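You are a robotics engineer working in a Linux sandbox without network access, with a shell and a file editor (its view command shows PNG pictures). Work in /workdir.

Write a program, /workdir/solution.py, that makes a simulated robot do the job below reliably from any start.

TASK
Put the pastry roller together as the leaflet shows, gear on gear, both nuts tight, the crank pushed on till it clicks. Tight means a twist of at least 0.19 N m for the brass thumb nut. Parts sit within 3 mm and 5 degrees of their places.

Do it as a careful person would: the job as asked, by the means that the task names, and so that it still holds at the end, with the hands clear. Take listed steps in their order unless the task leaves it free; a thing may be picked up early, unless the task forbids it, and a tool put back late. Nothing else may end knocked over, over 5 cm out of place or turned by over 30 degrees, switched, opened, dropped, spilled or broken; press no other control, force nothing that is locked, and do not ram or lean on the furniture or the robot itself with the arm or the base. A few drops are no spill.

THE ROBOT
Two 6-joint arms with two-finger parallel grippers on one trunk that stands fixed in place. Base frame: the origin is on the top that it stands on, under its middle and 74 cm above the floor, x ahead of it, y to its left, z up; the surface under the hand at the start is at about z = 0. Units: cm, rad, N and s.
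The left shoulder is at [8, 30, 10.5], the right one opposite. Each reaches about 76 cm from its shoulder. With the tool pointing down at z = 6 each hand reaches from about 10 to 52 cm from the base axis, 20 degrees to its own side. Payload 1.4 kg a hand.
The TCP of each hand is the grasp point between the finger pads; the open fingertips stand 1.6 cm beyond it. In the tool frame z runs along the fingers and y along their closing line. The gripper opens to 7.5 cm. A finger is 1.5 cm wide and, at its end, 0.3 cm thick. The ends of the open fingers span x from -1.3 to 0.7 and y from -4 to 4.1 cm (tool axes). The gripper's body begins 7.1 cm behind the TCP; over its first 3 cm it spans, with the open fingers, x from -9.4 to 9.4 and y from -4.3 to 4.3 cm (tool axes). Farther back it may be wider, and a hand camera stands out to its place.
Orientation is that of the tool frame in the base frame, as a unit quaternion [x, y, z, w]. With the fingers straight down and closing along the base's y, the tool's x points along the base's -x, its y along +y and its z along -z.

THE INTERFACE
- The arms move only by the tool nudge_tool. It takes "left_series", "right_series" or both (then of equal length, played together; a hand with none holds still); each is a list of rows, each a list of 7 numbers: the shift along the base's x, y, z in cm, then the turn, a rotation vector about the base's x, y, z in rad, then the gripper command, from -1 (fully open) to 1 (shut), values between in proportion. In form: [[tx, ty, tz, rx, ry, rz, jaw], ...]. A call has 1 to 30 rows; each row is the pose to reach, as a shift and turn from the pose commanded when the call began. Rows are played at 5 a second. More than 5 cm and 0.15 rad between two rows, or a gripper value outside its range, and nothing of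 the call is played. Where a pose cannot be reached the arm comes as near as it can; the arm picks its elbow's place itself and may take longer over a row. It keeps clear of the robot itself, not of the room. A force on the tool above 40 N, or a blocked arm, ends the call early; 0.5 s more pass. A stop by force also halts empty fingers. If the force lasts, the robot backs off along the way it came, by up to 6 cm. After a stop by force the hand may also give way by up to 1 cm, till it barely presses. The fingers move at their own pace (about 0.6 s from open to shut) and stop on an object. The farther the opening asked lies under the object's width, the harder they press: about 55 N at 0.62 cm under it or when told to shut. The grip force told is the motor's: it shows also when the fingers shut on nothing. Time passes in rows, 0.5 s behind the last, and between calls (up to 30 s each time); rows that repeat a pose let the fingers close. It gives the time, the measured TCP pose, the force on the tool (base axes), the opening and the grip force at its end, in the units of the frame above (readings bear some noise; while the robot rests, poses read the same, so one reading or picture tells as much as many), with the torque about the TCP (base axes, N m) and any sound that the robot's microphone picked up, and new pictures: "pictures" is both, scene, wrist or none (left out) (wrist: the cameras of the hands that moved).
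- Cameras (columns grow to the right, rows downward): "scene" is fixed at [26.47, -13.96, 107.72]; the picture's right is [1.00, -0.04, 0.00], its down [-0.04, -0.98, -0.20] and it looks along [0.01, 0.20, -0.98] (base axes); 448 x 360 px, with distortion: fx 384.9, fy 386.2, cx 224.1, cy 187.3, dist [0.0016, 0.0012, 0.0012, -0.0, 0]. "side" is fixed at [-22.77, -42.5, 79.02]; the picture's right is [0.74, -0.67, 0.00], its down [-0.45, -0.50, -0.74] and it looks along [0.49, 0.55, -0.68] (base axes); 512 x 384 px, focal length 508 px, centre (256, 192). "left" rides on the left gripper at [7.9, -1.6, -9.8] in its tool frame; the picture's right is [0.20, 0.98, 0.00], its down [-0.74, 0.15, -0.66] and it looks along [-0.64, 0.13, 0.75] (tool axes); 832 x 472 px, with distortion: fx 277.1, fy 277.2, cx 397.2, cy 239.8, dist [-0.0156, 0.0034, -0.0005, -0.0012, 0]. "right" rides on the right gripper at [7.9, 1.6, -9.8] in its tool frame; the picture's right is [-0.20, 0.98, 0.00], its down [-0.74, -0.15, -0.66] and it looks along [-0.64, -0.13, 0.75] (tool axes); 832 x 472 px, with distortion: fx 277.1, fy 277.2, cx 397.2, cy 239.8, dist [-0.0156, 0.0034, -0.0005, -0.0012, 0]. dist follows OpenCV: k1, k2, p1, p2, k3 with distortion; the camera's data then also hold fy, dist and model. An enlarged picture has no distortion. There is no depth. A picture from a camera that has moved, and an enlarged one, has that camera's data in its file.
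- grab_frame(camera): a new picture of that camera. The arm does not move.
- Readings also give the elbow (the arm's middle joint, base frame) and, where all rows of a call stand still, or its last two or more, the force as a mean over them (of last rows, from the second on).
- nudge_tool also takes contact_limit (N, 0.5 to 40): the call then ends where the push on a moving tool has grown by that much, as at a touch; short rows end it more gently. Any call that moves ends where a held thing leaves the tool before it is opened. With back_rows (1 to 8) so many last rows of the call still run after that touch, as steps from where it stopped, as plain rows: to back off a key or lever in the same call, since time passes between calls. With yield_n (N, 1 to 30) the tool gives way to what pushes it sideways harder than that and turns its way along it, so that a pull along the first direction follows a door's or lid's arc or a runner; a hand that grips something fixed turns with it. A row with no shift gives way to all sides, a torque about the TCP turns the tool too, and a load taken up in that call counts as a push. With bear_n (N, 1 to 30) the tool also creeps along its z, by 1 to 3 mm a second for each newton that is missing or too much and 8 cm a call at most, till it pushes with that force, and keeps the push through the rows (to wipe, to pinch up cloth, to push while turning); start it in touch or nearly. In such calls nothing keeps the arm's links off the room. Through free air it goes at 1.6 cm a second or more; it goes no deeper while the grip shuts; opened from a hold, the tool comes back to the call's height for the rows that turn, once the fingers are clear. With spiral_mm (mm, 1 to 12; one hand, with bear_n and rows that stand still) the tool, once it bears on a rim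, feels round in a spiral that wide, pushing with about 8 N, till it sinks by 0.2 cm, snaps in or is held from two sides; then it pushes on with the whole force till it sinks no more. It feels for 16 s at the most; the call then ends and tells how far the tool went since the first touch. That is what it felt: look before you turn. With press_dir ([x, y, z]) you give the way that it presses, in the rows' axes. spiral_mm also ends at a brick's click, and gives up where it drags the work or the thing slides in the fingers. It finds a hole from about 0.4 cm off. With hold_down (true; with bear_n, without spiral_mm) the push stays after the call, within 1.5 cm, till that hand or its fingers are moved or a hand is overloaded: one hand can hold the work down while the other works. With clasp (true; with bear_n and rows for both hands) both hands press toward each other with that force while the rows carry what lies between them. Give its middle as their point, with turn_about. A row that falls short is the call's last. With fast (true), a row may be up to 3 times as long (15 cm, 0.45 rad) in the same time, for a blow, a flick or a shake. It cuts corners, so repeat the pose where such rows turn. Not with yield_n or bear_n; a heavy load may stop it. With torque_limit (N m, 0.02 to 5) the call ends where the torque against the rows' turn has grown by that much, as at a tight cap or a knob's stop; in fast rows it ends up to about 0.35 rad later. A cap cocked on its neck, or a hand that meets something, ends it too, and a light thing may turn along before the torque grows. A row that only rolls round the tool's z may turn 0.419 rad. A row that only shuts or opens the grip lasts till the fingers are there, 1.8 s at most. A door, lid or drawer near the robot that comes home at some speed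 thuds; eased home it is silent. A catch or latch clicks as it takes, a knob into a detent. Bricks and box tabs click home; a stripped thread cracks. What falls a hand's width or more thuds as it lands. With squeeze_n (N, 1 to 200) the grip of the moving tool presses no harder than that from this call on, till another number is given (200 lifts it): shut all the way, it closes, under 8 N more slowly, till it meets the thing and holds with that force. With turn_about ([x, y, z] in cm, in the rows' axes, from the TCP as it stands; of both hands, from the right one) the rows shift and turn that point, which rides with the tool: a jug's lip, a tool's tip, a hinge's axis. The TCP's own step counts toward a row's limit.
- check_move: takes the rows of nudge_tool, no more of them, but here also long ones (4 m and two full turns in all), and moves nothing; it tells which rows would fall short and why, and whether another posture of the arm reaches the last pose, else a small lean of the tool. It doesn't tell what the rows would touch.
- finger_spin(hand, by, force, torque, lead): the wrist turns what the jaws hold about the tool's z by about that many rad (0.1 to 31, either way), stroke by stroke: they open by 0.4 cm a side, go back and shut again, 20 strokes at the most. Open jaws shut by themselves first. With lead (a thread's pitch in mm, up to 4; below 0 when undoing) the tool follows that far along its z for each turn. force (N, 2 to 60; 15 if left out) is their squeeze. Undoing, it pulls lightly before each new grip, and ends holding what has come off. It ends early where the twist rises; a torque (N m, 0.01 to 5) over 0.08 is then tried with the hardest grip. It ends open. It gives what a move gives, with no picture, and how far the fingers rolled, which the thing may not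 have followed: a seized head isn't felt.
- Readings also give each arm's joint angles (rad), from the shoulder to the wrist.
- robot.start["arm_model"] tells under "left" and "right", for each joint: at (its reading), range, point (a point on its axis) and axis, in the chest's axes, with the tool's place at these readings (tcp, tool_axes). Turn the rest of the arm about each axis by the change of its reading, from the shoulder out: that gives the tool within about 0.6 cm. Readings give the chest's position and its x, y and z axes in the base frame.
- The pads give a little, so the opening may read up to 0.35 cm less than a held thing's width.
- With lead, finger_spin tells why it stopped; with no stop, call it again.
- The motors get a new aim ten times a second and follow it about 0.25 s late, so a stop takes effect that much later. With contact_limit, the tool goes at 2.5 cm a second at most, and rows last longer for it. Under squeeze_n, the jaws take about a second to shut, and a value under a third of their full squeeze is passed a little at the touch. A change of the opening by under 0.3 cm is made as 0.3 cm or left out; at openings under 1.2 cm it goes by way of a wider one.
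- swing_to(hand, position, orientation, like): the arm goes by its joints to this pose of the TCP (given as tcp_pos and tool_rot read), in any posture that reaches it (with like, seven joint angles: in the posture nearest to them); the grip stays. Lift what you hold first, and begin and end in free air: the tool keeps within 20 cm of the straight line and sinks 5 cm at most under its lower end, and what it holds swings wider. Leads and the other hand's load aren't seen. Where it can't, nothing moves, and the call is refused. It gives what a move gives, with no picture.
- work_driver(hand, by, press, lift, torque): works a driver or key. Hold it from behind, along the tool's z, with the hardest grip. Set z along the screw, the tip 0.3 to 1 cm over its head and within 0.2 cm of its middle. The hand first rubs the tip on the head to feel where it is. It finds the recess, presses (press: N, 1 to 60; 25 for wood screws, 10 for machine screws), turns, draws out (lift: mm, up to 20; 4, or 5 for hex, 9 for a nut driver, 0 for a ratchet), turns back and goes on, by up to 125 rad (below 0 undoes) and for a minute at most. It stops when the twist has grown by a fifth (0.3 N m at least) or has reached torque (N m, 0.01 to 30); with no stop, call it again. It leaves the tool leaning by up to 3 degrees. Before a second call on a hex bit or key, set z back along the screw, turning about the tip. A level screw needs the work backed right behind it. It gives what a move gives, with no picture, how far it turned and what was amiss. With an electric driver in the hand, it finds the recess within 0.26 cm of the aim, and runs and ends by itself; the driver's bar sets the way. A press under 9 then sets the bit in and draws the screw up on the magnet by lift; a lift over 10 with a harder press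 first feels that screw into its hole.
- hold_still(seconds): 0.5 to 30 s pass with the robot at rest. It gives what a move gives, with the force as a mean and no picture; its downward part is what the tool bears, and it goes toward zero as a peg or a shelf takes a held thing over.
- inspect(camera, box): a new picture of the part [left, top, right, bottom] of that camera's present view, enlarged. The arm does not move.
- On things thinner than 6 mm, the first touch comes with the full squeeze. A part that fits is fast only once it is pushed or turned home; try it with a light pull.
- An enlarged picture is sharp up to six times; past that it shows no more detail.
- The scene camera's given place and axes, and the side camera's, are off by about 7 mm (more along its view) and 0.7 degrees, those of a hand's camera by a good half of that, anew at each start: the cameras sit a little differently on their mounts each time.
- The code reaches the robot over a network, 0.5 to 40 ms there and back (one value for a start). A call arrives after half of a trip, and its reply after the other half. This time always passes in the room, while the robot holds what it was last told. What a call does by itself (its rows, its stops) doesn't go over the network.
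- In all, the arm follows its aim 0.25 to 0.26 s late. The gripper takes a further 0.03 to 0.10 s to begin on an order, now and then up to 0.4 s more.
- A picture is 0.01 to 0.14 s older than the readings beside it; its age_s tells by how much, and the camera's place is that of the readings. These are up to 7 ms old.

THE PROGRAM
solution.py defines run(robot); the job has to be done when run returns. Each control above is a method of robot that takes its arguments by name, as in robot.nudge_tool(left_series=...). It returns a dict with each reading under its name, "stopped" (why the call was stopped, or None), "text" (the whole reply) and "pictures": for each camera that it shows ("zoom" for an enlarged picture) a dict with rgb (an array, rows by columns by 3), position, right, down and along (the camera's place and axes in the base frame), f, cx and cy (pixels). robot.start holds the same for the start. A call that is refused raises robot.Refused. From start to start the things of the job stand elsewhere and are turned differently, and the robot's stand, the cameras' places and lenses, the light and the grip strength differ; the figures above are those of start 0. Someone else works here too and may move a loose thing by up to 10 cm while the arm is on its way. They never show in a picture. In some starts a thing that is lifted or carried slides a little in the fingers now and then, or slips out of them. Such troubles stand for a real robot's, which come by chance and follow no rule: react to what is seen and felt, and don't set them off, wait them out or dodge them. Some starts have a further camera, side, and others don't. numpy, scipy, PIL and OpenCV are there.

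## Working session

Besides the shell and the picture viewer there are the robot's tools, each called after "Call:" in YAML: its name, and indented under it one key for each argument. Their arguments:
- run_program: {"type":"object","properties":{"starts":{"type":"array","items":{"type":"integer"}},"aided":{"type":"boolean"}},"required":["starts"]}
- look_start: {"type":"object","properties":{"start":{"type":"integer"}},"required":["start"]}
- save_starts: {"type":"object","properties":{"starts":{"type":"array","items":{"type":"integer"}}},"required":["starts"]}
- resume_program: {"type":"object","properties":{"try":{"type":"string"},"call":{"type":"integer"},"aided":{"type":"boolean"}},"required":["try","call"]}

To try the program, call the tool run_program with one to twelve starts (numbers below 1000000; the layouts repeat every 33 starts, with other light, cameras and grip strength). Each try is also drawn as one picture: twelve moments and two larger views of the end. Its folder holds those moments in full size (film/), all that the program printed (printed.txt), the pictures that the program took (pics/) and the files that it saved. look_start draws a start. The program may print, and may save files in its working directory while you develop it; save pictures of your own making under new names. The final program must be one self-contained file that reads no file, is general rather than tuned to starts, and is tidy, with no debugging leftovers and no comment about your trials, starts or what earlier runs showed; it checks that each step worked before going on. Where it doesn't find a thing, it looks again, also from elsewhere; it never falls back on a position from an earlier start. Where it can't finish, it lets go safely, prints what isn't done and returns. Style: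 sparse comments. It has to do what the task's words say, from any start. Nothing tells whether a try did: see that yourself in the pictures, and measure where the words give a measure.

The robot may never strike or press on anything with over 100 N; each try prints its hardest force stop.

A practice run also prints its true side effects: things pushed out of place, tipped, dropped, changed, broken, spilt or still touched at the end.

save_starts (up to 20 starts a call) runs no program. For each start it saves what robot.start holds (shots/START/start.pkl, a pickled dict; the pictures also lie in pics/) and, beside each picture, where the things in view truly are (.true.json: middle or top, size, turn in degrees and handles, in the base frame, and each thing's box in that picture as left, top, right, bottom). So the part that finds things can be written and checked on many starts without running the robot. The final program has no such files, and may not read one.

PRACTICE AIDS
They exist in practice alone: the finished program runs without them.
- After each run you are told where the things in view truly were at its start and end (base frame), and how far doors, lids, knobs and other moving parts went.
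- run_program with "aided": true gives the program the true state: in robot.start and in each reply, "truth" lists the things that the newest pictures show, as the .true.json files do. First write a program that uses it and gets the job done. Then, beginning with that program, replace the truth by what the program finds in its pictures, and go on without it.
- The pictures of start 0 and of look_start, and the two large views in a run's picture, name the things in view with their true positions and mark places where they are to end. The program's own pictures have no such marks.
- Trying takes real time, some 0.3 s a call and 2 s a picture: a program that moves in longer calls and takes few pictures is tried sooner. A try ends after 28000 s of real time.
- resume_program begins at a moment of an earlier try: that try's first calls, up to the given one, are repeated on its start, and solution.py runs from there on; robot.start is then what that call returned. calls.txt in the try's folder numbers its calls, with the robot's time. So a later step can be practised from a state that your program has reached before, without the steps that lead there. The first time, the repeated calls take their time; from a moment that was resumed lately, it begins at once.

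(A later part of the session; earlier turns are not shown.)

```bash
cd /workdir; cat src/8_parts.py
```

```text
# ---------------------------------------------------------- choosing grips

def ease(arm, part, tools, away, opening):
    """How freely the open hand gets to each tool pose from a shift away; -inf where it can't."""
    shape, tools = tools.shape[:-2], tools.reshape(-1, 4, 4)
    _, firsts, copies = np.unique(tools.round(2) + 0.0, axis=0, return_index=True, return_inverse=True)
    q = arm.joints_for(np.array([np.eye(4), shift(away)])[:, None] @ tools[firsts])
    slack = np.minimum.reduce([arm.leeway(q), q[..., 2] + 1.05, 1.25 - np.abs(q[..., 4])]).min(0)
    gaps, least = np.ones(len(firsts)), 0.075 * arm.cell.caution
    for postures in q:
        good = (slack > least) & (gaps > least)
        if good.any():
            gaps[good] = np.minimum(gaps[good], arm.gaps(postures[good], min(opening, 7.5), [part], False, 0.7, True))
    scores = 2 * np.minimum(slack, 0.25) + 0.5 * np.minimum(gaps, 0.6) + np.abs(tools[firsts, 2, 2])
    return np.where((slack > least) & (gaps > least), scores, -np.inf)[copies].reshape(shape)


def lying_ease(cell, part, poses):
    """By pose, then arm and grip."""
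    tools = poses[:, None] @ part.kind.grips
    return np.hstack([ease(arm, part, tools, 4 * Z, part.kind.width + 1.5) for arm in cell.arms])


def righting_ease(cell, part, poses):
    """By pose, then arm and pinch; far more for pinches that come from nearer the part's top."""
    kind, scores = part.kind, np.empty((len(poses), 2, len(part.kind.pinches)))
    for (i, arm), span in itertools.product(enumerate(cell.arms), set(kind.spans)):
        tools = poses[:, None] @ kind.pinches[kind.spans == span]
        scores[:, i, kind.spans == span] = ease(arm, part, tools, 4 * Z, span + 1.5)
    return (scores - 10 * kind.pinches[:, 2, 2]).reshape(len(poses), -1)


def seat_ease(cell, part, seat, grips):
    """By twin, then arm and grip; less where the camera would have a poor view of the seat's mouth."""
    tools, out = seat.pose @ part.kind.twins[:, None] @ grips, cell.frame.pose[:3, :3] @ seat.out
    mouth, away, scores = seat.pose[:3, 3] + (seat.depth + 0.4) * seat.out, (seat.depth - seat.release + 0.5) * out, []
    for arm in cell.arms:
        eyes = (tools @ arm.mount)[..., :3, 3] + seat.depth * seat.out
        poor = 1.5 * cell.assembly.hides(mouth, eyes, 0.25) + 0.7 * np.maximum(0, 4 - cell.assembly.distance(eyes))
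        released = shift(seat.release * out) @ cell.frame.pose @ tools
        scores.append(ease(arm, part, released, away, part.kind.width + 0.7) - poor)
    return np.hstack(scores)


def free_spots(cell, part, count, rests):
    """Poses in which a part can be laid in a tray or on the table between the trays, and a bonus for room."""
    random, sides = np.random.default_rng(0), [thing.centre[1] for thing in cell.trays + [cell.frame]]
    poses = flat(*random.uniform((10, min(sides) - 12, 0), (45, max(sides) + 12, 2 * np.pi), (6000, 3)).T)
    poses = poses @ np.array(rests)[random.integers(len(rests), size=len(poses))]
    points = apply(poses, thinned(part.model.points, 50))
    in_tray = np.any([tray.covers(points, -1.8).all(1) for tray in cell.trays], 0)
    on_table = ~np.any([tray.covers(points, 1.5).any(1) for tray in cell.trays], 0)
    on_table &= (poses[:, 1, 3] > min(sides)) & (poses[:, 1, 3] < max(sides))
    poses[in_tray, 2, 3] += TRAY_FLOOR
    poses = poses[in_tray | on_table][:6 * count]
    room = clearance([(part.model, poses)], cell.things([part, *cell.trays]) + cell.pegs, 3, floor=False)
    bonus = 0.2 * room - 0.05 * np.maximum(0, 20 - norm(poses[:, :2, 3]))
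    return poses[room > 1.2][:count], bonus[room > 1.2][:count, None]


def plan(cell, seat, parts):
    """A part for a seat, the arm and grip, and either its twin in the seat or a spot from which it can get there."""
    taking = np.vstack([lying_ease(cell, part, cell.grounded(part)[None]) for part in parts])
    part = parts[taking.max(1).argmax()]
    seating = seat_ease(cell, part, seat, part.kind.grips)
    worth, spot = np.where(seating > seating.max() - 1.2, seating, -np.inf).max(0), None
    if not np.isfinite(taking + worth).any():
        spots, bonus = free_spots(cell, part, 200, part.kind.rests)
        laying = lying_ease(cell, part, spots) + bonus
        for _ in range(3):
            onward = (laying + (laying + worth).max(1, keepdims=True)) / 3
            worth = onward.max(0)
            if np.isfinite(taking + worth).any():
                spot = spots[onward[:, np.argmax(taking.max(0) + worth)].argmax()]
                break
        else:
            part.lost, cell.caution = True, cell.caution / 2
            raise Failed(f'no hand can bring the {part.kind.name} to its place')
    best = np.argmax(taking.max(0) + worth)
    arm, grip = divmod(best, len(part.kind.grips))
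    twin = part.kind.twins[seating[:, best].argmax()]
    return parts[taking[:, best].argmax()], cell.arms[arm], part.kind.grips[grip], twin, spot


# ------------------------------------------------------- taking and laying

SLIPS = (0.7, 0.3, 4, 0.55), (0, 0.6, 8, 0.33), (0, 0.9, 30, 0)  # sunk, slide, swing, share of edges that will do


def see_held(cell, arm, doubt, picture=None, slips=SLIPS, least=0.2):
    """Whether the part can be made out in the fingers, about as thought or slid; if so, its grip is refined."""
    part, expected, M = arm.held, arm.tool @ arm.grip, inv(arm.grip)
    picture = picture or arm.look(apply(expected, part.model.points), 1.5)
    picture.blockers, best, most = cell.things(), 0.0, 12
    for sunk, slide, swing, enough in ((0, doubt, 15 * doubt, 0.58), *slips):
        prior = shift(0, 0, -sunk) @ expected
        spread = spread_of((slide, 0.05, slide), np.array([0.8, swing, 0.8]) * DEG, M[:3, 3] + M[:3, 2], M[:3, :3])
        T = capture([picture], part.model, prior, spread, 0.3, 400) if slide > doubt else prior
        T, _, found = fit([picture], part.model, T, spread, max(0.1, 1.5 * doubt), prior)
        matches = found * len(picture.visible(part.model, T)[0])
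        say('see_held', slide, round(found, 2), twist(inv(expected) @ T) * [1, 1, 1, 57, 57, 57], round(matches))
        if found > 1.15 * best and matches > 1.15 * most:
            best, most, part.pose = found, matches, T
        if best > max(enough, least):
            break
    if best > least:
        arm.grip = inv(arm.tool) @ part.pose
    return best > least


def pick(cell, arm, part, grip, width):
    cell.other(arm).park()
    arm.width, arm.trim = min(7.5, width + 1.5), np.zeros(6)
    arm.travel(arm.nearest(shift(0, 0, 4) @ part.pose @ grip))
    if not cell.confirm(part, [arm.look(part.points, 1.5)]):
        raise Failed(f'the {part.kind.name} is not where it was')
    if width > 6:
        arm.reach(shift(0, 0, 2) @ part.pose @ grip, 0.1)
    arm.reach(part.pose @ grip, 0.15)
    part.lost = True
    if norm(arm.miss()) > 0.6:
        raise Failed(f'the hand did not get down to the {part.kind.name}')
    arm.jaws(0)
    say('gripped', arm.opening, arm.miss())
    if abs(arm.opening + 0.1 - width) > 0.3:
        arm.jaws(width + 1.5)
        raise Failed(f'the fingers did not close on the {part.kind.name}')
    arm.held, arm.grip, arm.hold_width, arm.trim = part, inv(arm.tool) @ part.pose, arm.opening, np.zeros(6)
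    arm.grip[1, 3] -= (arm.grip @ grip)[1, 3]
    plain = part.model.radius < 4 and not part.tipped and cell.caution == 1
    if not see_held(cell, arm, 0.15, slips=SLIPS[1:2], least=0.44 if plain else 0.2):
        cell.caution *= 0.9
        let_go(arm, 1.5, 5 * Z)
        raise Failed(f'the {part.kind.name} cannot be made out in the fingers')
    part.lost = False
    arm.line(shift(0, 0, 4) @ arm.tool)


def let_go(arm, spare, away):
    arm.release()
    arm.jaws(arm.hold_width + 0.08 + spare)
    arm.trim = np.zeros(6)
    arm.line(shift(away) @ arm.pose_at(arm.goal), 1.2)


def lay_down(cell, arm, spot, sure=True):
    """Unless it is sure to stay as laid, the part has to be found anew."""
    part = arm.held
    arm.travel(arm.nearest(shift(0, 0, 4) @ spot @ inv(arm.grip)), settle=True)
    arm.learn(0.8)
    seen = see_held(cell, arm, 0.1)
    arm.line(shift(0, 0, -0.2) @ spot @ inv(arm.grip), 0.6, settle=True)
    say('laid', arm.miss())
    let_go(arm, 1.5, 5 * Z)
    part.pose, part.lost = spot, not (seen and sure)


def on_edge(part, spots, grip):
    """The spots, tilted a little where that spares the hand a steep lean; let go there, the part drops into place."""
    along, centre = (spots @ inv(grip))[:, :3, 2], shift(part.model.centre)
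    tilt = np.clip(np.arccos(np.clip(-along[:, 2], -1, 1)) - 36 * DEG, 0, 15 * DEG)
    tilted = spots @ centre
    tilted[:, :3, :3] = rot(unit(np.cross(along, -Z)) * tilt[:, None]) @ tilted[:, :3, :3]
    return spots @ inv(resting(part.model, spots)) @ resting(part.model, tilted @ inv(centre))


def put_aside(cell, arm):
    """Lays the held part down upright, or else so that it can be taken from nearer its top."""
    part = arm.held
    sides = [T for T in part.kind.falls if T[2, 2] < 0.5]
    as_held = [resting(part.model, turn(Y, np.pi) @ pose(arm.grip[:3, :3]))]
    for rests in filter(len, (part.kind.rests, sides, as_held)):
        spots, bonus = free_spots(cell, part, 500, rests)
        tilted = on_edge(part, spots, arm.grip) if len(part.kind.falls) else spots
        scores = ease(arm, part, tilted @ inv(arm.grip), 4 * Z, arm.hold_width + 1.5) + bonus[:, 0]
        best = [i for i in np.argsort(-scores)[:120] if np.isfinite(scores[i])]
        if best and rests is sides:
            scores[best] += righting_ease(cell, part, spots[best]).max(1).clip(-50)
        if best:
            return lay_down(cell, arm, tilted[max(best, key=scores.__getitem__)], sure=False)
    raise Failed(f'there is no place to lay the {part.kind.name}')


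def turn_upright(cell, part):
    for attempt in itertools.count():
        if not part.tipped:
            return
        scores = righting_ease(cell, part, cell.grounded(part)[None])[0]
        if attempt == 5 or not np.isfinite(scores).any():
            part.lost, cell.caution = True, cell.caution / 2
            raise Failed(f'the {part.kind.name} could not be turned upright')
        arm, best = divmod(scores.argmax(), len(part.kind.pinches))
        say('RIGHT', part.kind.name, arm, part.pose[2, :3], part.kind.pinches[best][:3, 2], part.kind.spans[best], (part.pose @ part.kind.pinches[best])[:3, 2])
        pick(cell, cell.arms[arm], part, part.kind.pinches[best], part.kind.spans[best])
        put_aside(cell, cell.arms[arm])
        cell.find_lost()


def fetch(cell, seat):
    """Takes a part for a seat in a grip that fits there, laying it down for a new grip if need be."""
    parts = [part for part in cell.parts if part.kind is seat.kind and part.seat is None]
    for _ in range(5):
        cell.find_lost()
        for part in parts:
            turn_upright(cell, part)
        part, arm, grip, twin, spot = plan(cell, seat, parts)
        say('FETCH', part.kind.name, arm.side, grip[:3, 3], grip[:3, 2], rotvec(twin[:3, :3]) / DEG, spot is not None and (spot[:2, 3], heading(spot) / DEG))
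        pick(cell, arm, part, grip, part.kind.width)
        if spot is None:
            return Fitting(cell, arm, seat, twin)
        lay_down(cell, arm, spot)
    raise Failed(f'the {seat.kind.name} could not be taken')


# ------------------------------------------------------------ fitting parts

class Fitting:
    """Bringing the part in an arm's fingers into its seat."""

    def __init__(self, cell, arm, seat, twin):
        self.cell, self.arm, self.seat, self.part, self.landmark = cell, arm, seat, arm.held, cell.assembly
        scores = seat_ease(cell, arm.held, seat, inv(arm.grip)[None])[:, cell.arms.index(arm)]
        self.twin = arm.held.kind.twins[scores.argmax()] if np.isfinite(scores).any() else twin

    @property
    def place(self):
        return self.cell.frame.pose @ self.seat.pose

    @property
    def outward(self):
        return self.place[:3, :3] @ self.seat.out

    def tool(self, out):
        """The tool pose that holds the part so many cm out of its seat."""
        return self.place @ shift(np.multiply.outer(out, self.seat.out)) @ self.twin @ inv(self.arm.grip)

    def offset(self):
        return (inv(self.place) @ self.arm.tool @ self.arm.grip)[:3, 3]

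    def out(self):
        return self.offset() @ self.seat.out

    def push(self, force):
        """What to add to the aims to push the part inward."""
        return self.arm.yielding(self.arm.goal, self.place[:3, 3], -force * self.outward)

    def see(self, doubt):
        """Measures the held part and the frame about its seat in one picture."""
        cell, arm, seat, part = self.cell, self.arm, self.seat, self.part
        mouth = shift((seat.depth - 1) * self.outward) @ self.place
        picture = arm.look(np.vstack(apply(np.array([mouth, arm.tool @ arm.grip]), part.model.points)), 1 + 12 * doubt)
        if not see_held(cell, arm, 0.03 + doubt / 6, picture if doubt < 0.1 else None):
            raise Failed(f'the {part.kind.name} cannot be made out in the fingers')
        centre = (inv(cell.frame.pose) @ mouth)[:3, 3]
        level = flat(*mouth[:2, 3], heading(mouth), FEET) @ shift(-centre * [1, 1, 0])
        spread = spread_of((doubt, doubt, 0.02), np.array([0.25, 0.25, 4 * doubt]) * DEG, centre)
        T, found = cell.fit_frame([picture], level, spread, 1.5 * doubt, [part])
        if found > 0.25:
            cell.place_frame(T)
        return found > 0.25

    def lowest(self):
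        """How deep the fingers can go with the part and still open."""
        outs = np.linspace(0, self.seat.release + 0.7 * (self.seat.release > 0), 10)
        q = self.arm.joints_for(self.tool(outs))
        gaps = np.where(self.arm.leeway(q) > 0, self.arm.gaps(q, self.part.kind.width + 0.7, load=False), -1)
        say('lowest', gaps, self.arm.leeway(q).min())
        if gaps.max() < -0.15:
            raise Failed(f'the {self.part.kind.name} sits badly in the fingers')
        return outs[np.argmax(gaps >= min(0.15, gaps.max()))]

    def sink(self, out, enough, step, aside=np.eye(4)):
        """Aims the part at so many cm out and tells whether it got in far enough; if need be, it feels round."""
        arm = self.arm
        arm.line(aside @ self.tool(out), step)
        for radius in (0.25, 0.5, 0.8):
            say('after', self.offset(), arm.reading['force'])
            if self.out() < enough:
                break
            angles = 0.1 * radius * np.sin(np.arange(13) * np.pi / 3)
            waggle = self.place @ turn(self.seat.out, angles) @ inv(self.place)
            circle = shift(radius * np.vstack([spokes(self.outward, 12), 0 * Z])) @ waggle @ aside @ self.tool(out)
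            arm.play(arm.nearest(circle), self.push(1 if self.seat.out is Z else 4))
        return self.out() < enough

    def caught(self):
        """Whether the seat holds the part from all sides."""
        places, T = [], self.arm.pose_at(self.arm.goal)
        for aside in 0.9 * spokes(self.outward, 3):
            self.arm.line(shift(aside) @ T)
            places.append(self.offset())
        self.arm.line(T, settle=True)
        say('caught', norm(places - np.mean(places, 0)).mean(), np.array(places).ravel())
        return norm(places - np.mean(places, 0)).mean() < 0.35

    def enter(self):
        """Lines the part up by sight and brings it into the mouth of its seat."""
        arm, depth = self.arm, self.seat.depth
        self.lowest()
        arm.travel(arm.nearest(self.tool(depth + self.seat.wait)), settle=True)
        arm.learn(0.8)
        if not (self.see(0.4) or self.see(0.9)):
            raise Failed('the frame is not where it was')
        across = unit(np.cross(self.outward, self.part.centre - arm.camera[:3, 3]))
        along = np.cross(self.outward, across)
        for aside in shift(0.25 * np.array([0 * Z, 0 * Z, along, -along, across, -across])):
            self.lowest()
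            arm.reach(self.tool(depth + 0.4), 0.3)
            self.see(0.08)
            arm.reach(aside @ self.tool(depth + 0.3))
            say('before', self.offset())
            if self.sink(depth - 0.8, depth - 0.45, 0.3, aside) and (self.part.model is not NUT or self.caught()):
                return
            arm.line(self.tool(depth + 0.8))
            self.see(0.25)
        raise Failed(f'the {self.part.kind.name} did not go in')

    def lower(self):
        """Whether the part slides down its seat as far as the fingers can follow."""
        seat = self.seat
        *stages, last = np.linspace(seat.depth - 0.8, self.lowest(), int((seat.depth - seat.release) / 2.7) + 2)[1:]
        say('seated', last)
        return (all(self.sink(out, out + 0.7, 0.7) for out in stages)
                and self.sink(last - 0.2, last + 0.25 + 0.5 * seat.release, 0.7))

    def leave(self, spare, height):
        let_go(self.arm, spare, height * Z)
        self.cell.join(self.part, self.seat.pose @ self.twin)

    def gauge(self):
        """How far the part is seen to stand out of its seat; None if it is not there."""
        cell, seat, part, frame = self.cell, self.seat, self.part, self.cell.frame.pose
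        picture = self.arm.look(apply(self.place, part.model.points), 4)
        picture.blockers = cell.things([cell.frame, *cell.mounted]) + [(part.model, part.pose)]
        spread = spread_of(0.25, (0.3 * DEG, 0.3 * DEG, DEG), seat.pose[:3, 3])
        seen = fit([picture], self.landmark, frame, spread, 0.35)[0]
        picture.blockers = [(model, seen @ inv(frame) @ T) for model, T in cell.things([part])]
        poses = seen @ seat.pose @ part.kind.twins
        home = poses[merit([picture], part.model, poses, 0.4).argmax()]
        spread = spread_of(0.06 + 0.4 * seat.out, (2 + 3 * seat.out) * DEG)
        starts = home, capture([picture], part.model, home, spread, 0.25, 200)
        T, found = best_fit([picture], part.model, starts, spread, 0.15, home)
        say('gauge', part.kind.name, round(found, 2), twist(inv(home) @ T) * [1, 1, 1, 57, 57, 57], (inv(self.place) @ seen @ seat.pose)[:3, 3])
        out = (inv(home) @ T)[:3, 3] @ seat.out
        return out if found > 0.35 and out > -0.4 else None

    def check(self, allowed):
        """Sees that the part is home: looks again if in doubt, and presses it down if it stands proud."""
        cell, arm, part = self.cell, self.arm, self.part
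        for attempt in range(6):
            out = self.gauge()
            if out is not None and out < allowed:
                return
            if out is not None and attempt % 2 and self.seat.out is Z:
                arm.width = part.kind.width - 0.9
                above = self.tool(self.seat.depth + 3)
                arm.travel(arm.nearest(above))
                arm.line(self.tool(self.seat.release), settle=True)
                arm.line(above)
            else:
                arm.face(thinned(part.points, 20), 12, 24, 0.3)
        cell.join(part, None)
        part.lost = True
        raise Failed(f'the {part.kind.name} is not in its place')

    def set_in(self):
        for _ in range(3):
            self.enter()
            if self.lower():
                return self.leave(0.7, max(2.5, self.seat.depth - self.out() + 2))
            self.arm.line(self.tool(self.seat.depth + 1), 0.7)
        raise Failed(f'the {self.part.kind.name} stuck on its way in')
```

```bash
cd /workdir; cat src/9_fasten.py; cat src/7_frame.py
```

```text
# ----------------------------------------------------------- nuts and crank

NUT_HOLD = shift(0, 0, 0.25) @ KINDS['nut'].grips[0]
SEATED_TWIST, TIGHT_TWIST = 0.17, 0.45  # N m as read, with the wrist's own friction


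def swing(arm, T):
    """The yaws of the longest clockwise stroke about a nut's seat."""
    yaws = np.arange(360, -360, -4) * DEG
    good = arm.leeway(arm.joints_for(T @ turn(Z, yaws) @ NUT_HOLD)) > 0.05
    runs = [list(run) for reached, run in itertools.groupby(range(len(yaws)), good.__getitem__) if reached]
    run = max(runs, key=len, default=[])
    if len(run) < 10:
        raise Failed('the hand cannot turn the nut')
    return np.linspace(yaws[run[0]], yaws[run[-1]], len(run) // 5 + 2)


def draw_tight(arm, T, yaws):
    """Turns a seated nut with the full grip until the twist is well over what is asked."""
    arm.jaws(0)
    yaw, felt = yaws[0], [0, 0]
    while yaw > yaws[-1] + 0.2:
        yaw -= np.clip(0.5 * (TIGHT_TWIST - felt[-1]), 0.03, 0.2)
        arm.play(arm.nearest(T @ turn(Z, yaw) @ NUT_HOLD), lead=False)
        felt.append(arm.reading['wrist_torque'][2])
        say('tight', (yaws[0] - yaw) / DEG, arm.reading['wrist_torque'], arm.opening)
        if np.mean(felt[-2:]) > TIGHT_TWIST:
            return True
    return False


def set_on_stud(fitting):
    fitting.enter()
    fitting.arm.line(fitting.tool(fitting.seat.release - 0.3), 0.5)
    say('on stud', fitting.offset())
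    fitting.leave(1.1, 2.5)


def tighten(fitting):
    """Runs a nut down with a grip that slips when it seats, and draws it tight."""
    T, width, arm = fitting.place, fitting.part.kind.width, fitting.arm
    yaws = swing(arm, T)
    back, forth = (arm.nearest(T @ shift(0, 0, z) @ turn(Z, yaws) @ NUT_HOLD) for z in (0, -0.15))
    arm.width = width + 1.1
    arm.travel(arm.nearest(shift(0, 0, 2.5) @ arm.pose_at(back[0])))
    arm.line(arm.pose_at(back[0]), settle=True)
    arm.learn(0.8)
    felt, empty, tight = 0, 0, False
    for _ in range(45):
        if felt < SEATED_TWIST:
            arm.width = width - 0.35
            arm.play([arm.goal, *forth[1:]], fast=True)
            felt = arm.reading['wrist_torque'][2]
            say('stroke', arm.reading['wrist_torque'], arm.reading['finger_force'], arm.opening, arm.miss(), (arm.goal - arm.q)[5])
            empty = empty + 1 if arm.reading['finger_force'] < 1 else 0
            if empty > 1:
                break
        elif (fitting.gauge() or 0) > 0.3:
            felt = 0
        elif tight := draw_tight(arm, T, yaws):
            break
        arm.width = width + 1.1
        arm.play([arm.goal, *back[np.argmin(norm(back - arm.goal))::-1]], fast=True)
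    arm.jaws(width + 1.1)
    arm.line(shift(0, 0, 3) @ arm.tool)
    if not tight:
        raise Failed('the nut did not get tight')


def push_on(fitting):
    """Pushes the crank along its axle, harder step by step, until it clicks."""
    arm, cell = fitting.arm, fitting.cell
    fitting.enter()
    cell.sounds = ''
    arm.line(fitting.tool(0), 0.3)
    for force in range(4, 37, 4):
        arm.play([arm.goal] * 2, fitting.push(force), lead=False)
        say('push', force, fitting.offset(), arm.reading['force'], arm.opening)
        clicked = 'snap' in cell.sounds or 'click' in cell.sounds
        if clicked or fitting.out() < -2.5:
            break
    arm.play([arm.goal] * 2)
    if not clicked:
        arm.line(fitting.tool(fitting.seat.depth + 1), 0.5)
        raise Failed('the crank did not click')
    fitting.leave(1.2, 4)


# ------------------------------------------------------------------ the job

def withdraw(arm):
    """Takes a hand straight up, out of whatever it was doing."""
    arm.trim = np.zeros(6)
    arm.play(arm.q)
    if not arm.held and arm.opening < 2:
        arm.jaws(2)
    arm.line(shift(0, 0, np.clip(21 - arm.tool[2, 3], 0, 10)) @ arm.tool, 1.5, settle=True)
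    arm.forget_aim()


def recover(cell):
    """Frees the hands after a mishap and finds out anew where things are."""
    for arm in cell.arms:
        if norm(arm.goal - arm.parked) > 0.1:
            withdraw(arm)
    cell.find_frame()
    for arm in cell.arms:
        if arm.held:
            put_aside(cell, arm)


def mount(cell, seat):
    name, fitting, cell.caution = seat.kind.name, None, 1.0
    insert, allowed = {'nut': (set_on_stud, seat.depth), 'crank': (push_on, 0.45)}.get(name, (Fitting.set_in, 0.3))
    for attempt in range(10):
        try:
            if attempt:
                recover(cell)
            if fitting is None or fitting.part.seat is None:
                fitting = fetch(cell, seat)
                insert(fitting)
            fitting.check(allowed)
            if name == 'nut':
                tighten(fitting)
                cell.find_frame()
            return
        except Failed as trouble:
            print(f'Mishap: {trouble}.')
    raise Failed(f'the {name} could not be mounted')


def run(robot):
    cell, left = Cell(robot), list(SEATS)
    try:
        cell.survey()
        move_frame(cell)
        while left:
            mount(cell, left[0])
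            left.pop(0)
        print('The pastry roller is put together.')
    except Failed as trouble:
        print(f'Stopped: {trouble}. Not done: {", ".join(seat.kind.name for seat in left)}.')
    for arm in cell.arms:
        try:
            if left:
                withdraw(arm)
            if arm.held:
                put_aside(cell, arm)
            arm.park()
        except Failed as trouble:
            print(f'The {arm.side} hand stays where it is: {trouble}.')


# -------------------------------------------------------- moving the frame
# Lifted a little by one cheek, the frame turns on its far edge or slides lengthwise, like a wheelbarrow.

RIM = np.array([p for p in itertools.product(np.linspace(-10.5, 10.5, 8), np.linspace(-7, 7, 6), [0])
                if abs(p[0]) > 10 or abs(p[1]) > 6])
STUDS = np.array([(-CHEEK, STUD, 0), (CHEEK, STUD, 0)])
MOVES = [(side, shift(-10.5 * side, 0, 0) @ flat(way, 0, angle * DEG) @ shift(10.5 * side, 0, 0))
         for side in (-1, 1) for way, angle in ((2, 0), (-2, 0), (0, 6), (0, -6))]
CHEEK_GRIPS = grips((0, 180), (0.1, 8.6), (-15, 0, 15))


def handy(cell, T, slack):
    """Whether the frame stands where one arm reaches well over both studs, with room for the crank."""
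    crank = apply(T, np.array([(17, SLOT, 0)]))[0]
    return not askew(T) and norm(crank) > 18 - slack and crank[0] < 38 + slack and any(
        np.abs(norm(apply(T, STUDS)[:, :2] - arm.stand[:2, 3]) - 26.5).max() < slack for arm in cell.arms)


def frame_route(cell):
    """The moves, as (number, pose after it), that bring the frame to a handy place."""
    spots = grid((-10, 80), (-90, 90), 0.5)
    spots = np.c_[spots, np.full(len(spots), 0.3)]
    room = np.min([model.distance(apply(inv(T), spots)) for model, T in cell.things([cell.frame])
                   + [(ARM_LINKS[0], arm.stand) for arm in cell.arms]], 0).reshape(180, 360)
    stands = np.array([arm.stand[:2, 3] for arm in cell.arms])

    def gap(T):
        return room[tuple(np.round(2 * apply(T, RIM)[:, :2] + (20, 180)).astype(int).T)].min()

    least, tie = min(gap(cell.frame.pose) - 0.3, 1), itertools.count()
    queue, seen = [(0, next(tie), [(-9, levelled(cell.frame.pose))])], set()
    while queue:
        cost, _, route = heapq.heappop(queue)
        last, T = route[-1]
        key = last // 4, round(T[0, 3] / 1.5), round(T[1, 3] / 1.5), round(heading(T) / (6 * DEG))
        if key in seen:
            continue
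        seen.add(key)
        if len(route) > 1 and handy(cell, T, 3) and gap(T) > 1.5:
            return route[1:]
        for number, (side, move) in enumerate(MOVES):
            cheek = apply(np.array([T, T @ move]), np.array([(side * CHEEK, SLOT, 0)]))[..., :2]
            if np.all(np.abs(norm(cheek - stands) - 28) < 12, 0).any() and (free := gap(T @ move)) > least:
                price = 1 + 2 * (number != last) + 8 * (number // 4 != last // 4) + 4 * max(0, 2.8 - free) ** 2
                heapq.heappush(queue, (cost + price, next(tie), route + [(number, T @ move)]))
    raise Failed('there is no room to move the frame')


def walk_frame(cell, arm, route):
    """Follows a route with the frame in the hand, adding as much force as its friction turns out to need."""
    grip, extra = inv(cell.frame.pose) @ arm.tool, np.zeros(6)
    height, width = FEET + grip[2, 3], arm.opening

    def pull(T, force):
        nonlocal extra
        q = arm.nearest(T)
        before, extra = extra, arm.yielding(q, T[:3, 3], force)
        arm.play(np.linspace(arm.goal, q, 6)[1:], np.linspace(before, extra, 6)[1:], lead=False)
        0 and say('walk', force, -arm.miss(), rotvec(T[:3, :3] @ arm.tool[:3, :3].T) / DEG, arm.reading['force'], arm.opening)
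        return -arm.miss() * [1, 1, 0]

    pull(shift(0, 0, 0.6) @ arm.tool, 12 * Z)
    for (number, T), (previous, _) in zip(route, [(None, None)] + route):
        target = shift(0, 0, 0.6) @ T @ grip
        if number != previous:
            force = 12 * Z + (7 if number % 4 < 2 else 2) * unit((target - arm.tool)[:3, 3] * [1, 1, 0])
        for _ in range(6):
            miss = pull(target, force)
            force = force + 1.3 * miss
            if norm(miss) < 1 or abs(arm.opening - width) > 0.12:
                break
        if norm(miss) > 1.5 or abs(arm.opening - width) > 0.12:
            break
    for _ in range(2):
        pull(shift(0, 0, height - arm.tool[2, 3]) @ arm.tool, 0 * Z)
    yaw = wrap(heading(arm.tool[:, 1:]) - heading(grip[:, 1:]))
    cell.place_frame(flat(*(arm.tool[:3, 3] - rot(yaw * Z) @ grip[:3, 3])[:2], yaw, FEET))


def move_frame(cell):
    for _ in range(16):
        if handy(cell, cell.frame.pose, 5):
            return
        route = frame_route(cell)
        say('route', [n for n, _ in route], route[-1][1][:2, 3], heading(route[-1][1]) / DEG)
        side = MOVES[route[0][0]][0]
        route = list(itertools.takewhile(lambda step: MOVES[step[0]][0] == side, route))
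        poses, choices = np.array([cell.frame.pose] + [T for _, T in route]), []
        for arm in cell.arms:
            arm.park()
        for arm, grip in itertools.product(cell.arms, shift(side * CHEEK, SLOT, 0) @ CHEEK_GRIPS):
            q = arm.joints_for(poses @ grip)
            count = np.argmin(np.r_[(arm.leeway(q) > 0.1) & (arm.gaps(q, 7.5, [cell.frame]) > 1), False])
            if count > 1 and arm.gaps(q[:1], 7.5)[0] > 0.15:
                choices.append((count + np.minimum(arm.leeway(q[:count]), 0.3).min() - 0.4 * norm(grip[:2, 2]),
                                count, arm, grip))
        if not choices:
            raise Failed('no hand can take hold of the frame')
        _, count, arm, grip = max(choices, key=lambda choice: choice[0])
        say('frame grip', arm.side, count, len(route), grip[:3, 3], grip[:3, 0])
        arm.width = 7.5
        arm.travel(arm.nearest(shift(0, 0, 8.5) @ cell.frame.pose @ grip), settle=True)
        if not cell.see_frame([arm.look(cell.frame.points, 2)]):
            cell.find_frame()
            continue
        arm.reach(shift(0, 0, 5.3) @ cell.frame.pose @ grip, 0.1)
        arm.line(cell.frame.pose @ grip)
        say('down', arm.miss())
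        if norm(arm.miss()) < 0.8:
            arm.jaws(0)
            walk_frame(cell, arm, route[:count - 1])
            arm.jaws(7.5)
        arm.line(shift(0, 0, 8.5) @ arm.tool, 1.5)
        if not cell.see_frame([arm.look(cell.frame.points, 2)]):
            cell.find_frame()
        say('frame', cell.frame.pose[:2, 3], heading(cell.frame.pose) / DEG)
    raise Failed('the frame could not be brought within reach')
```

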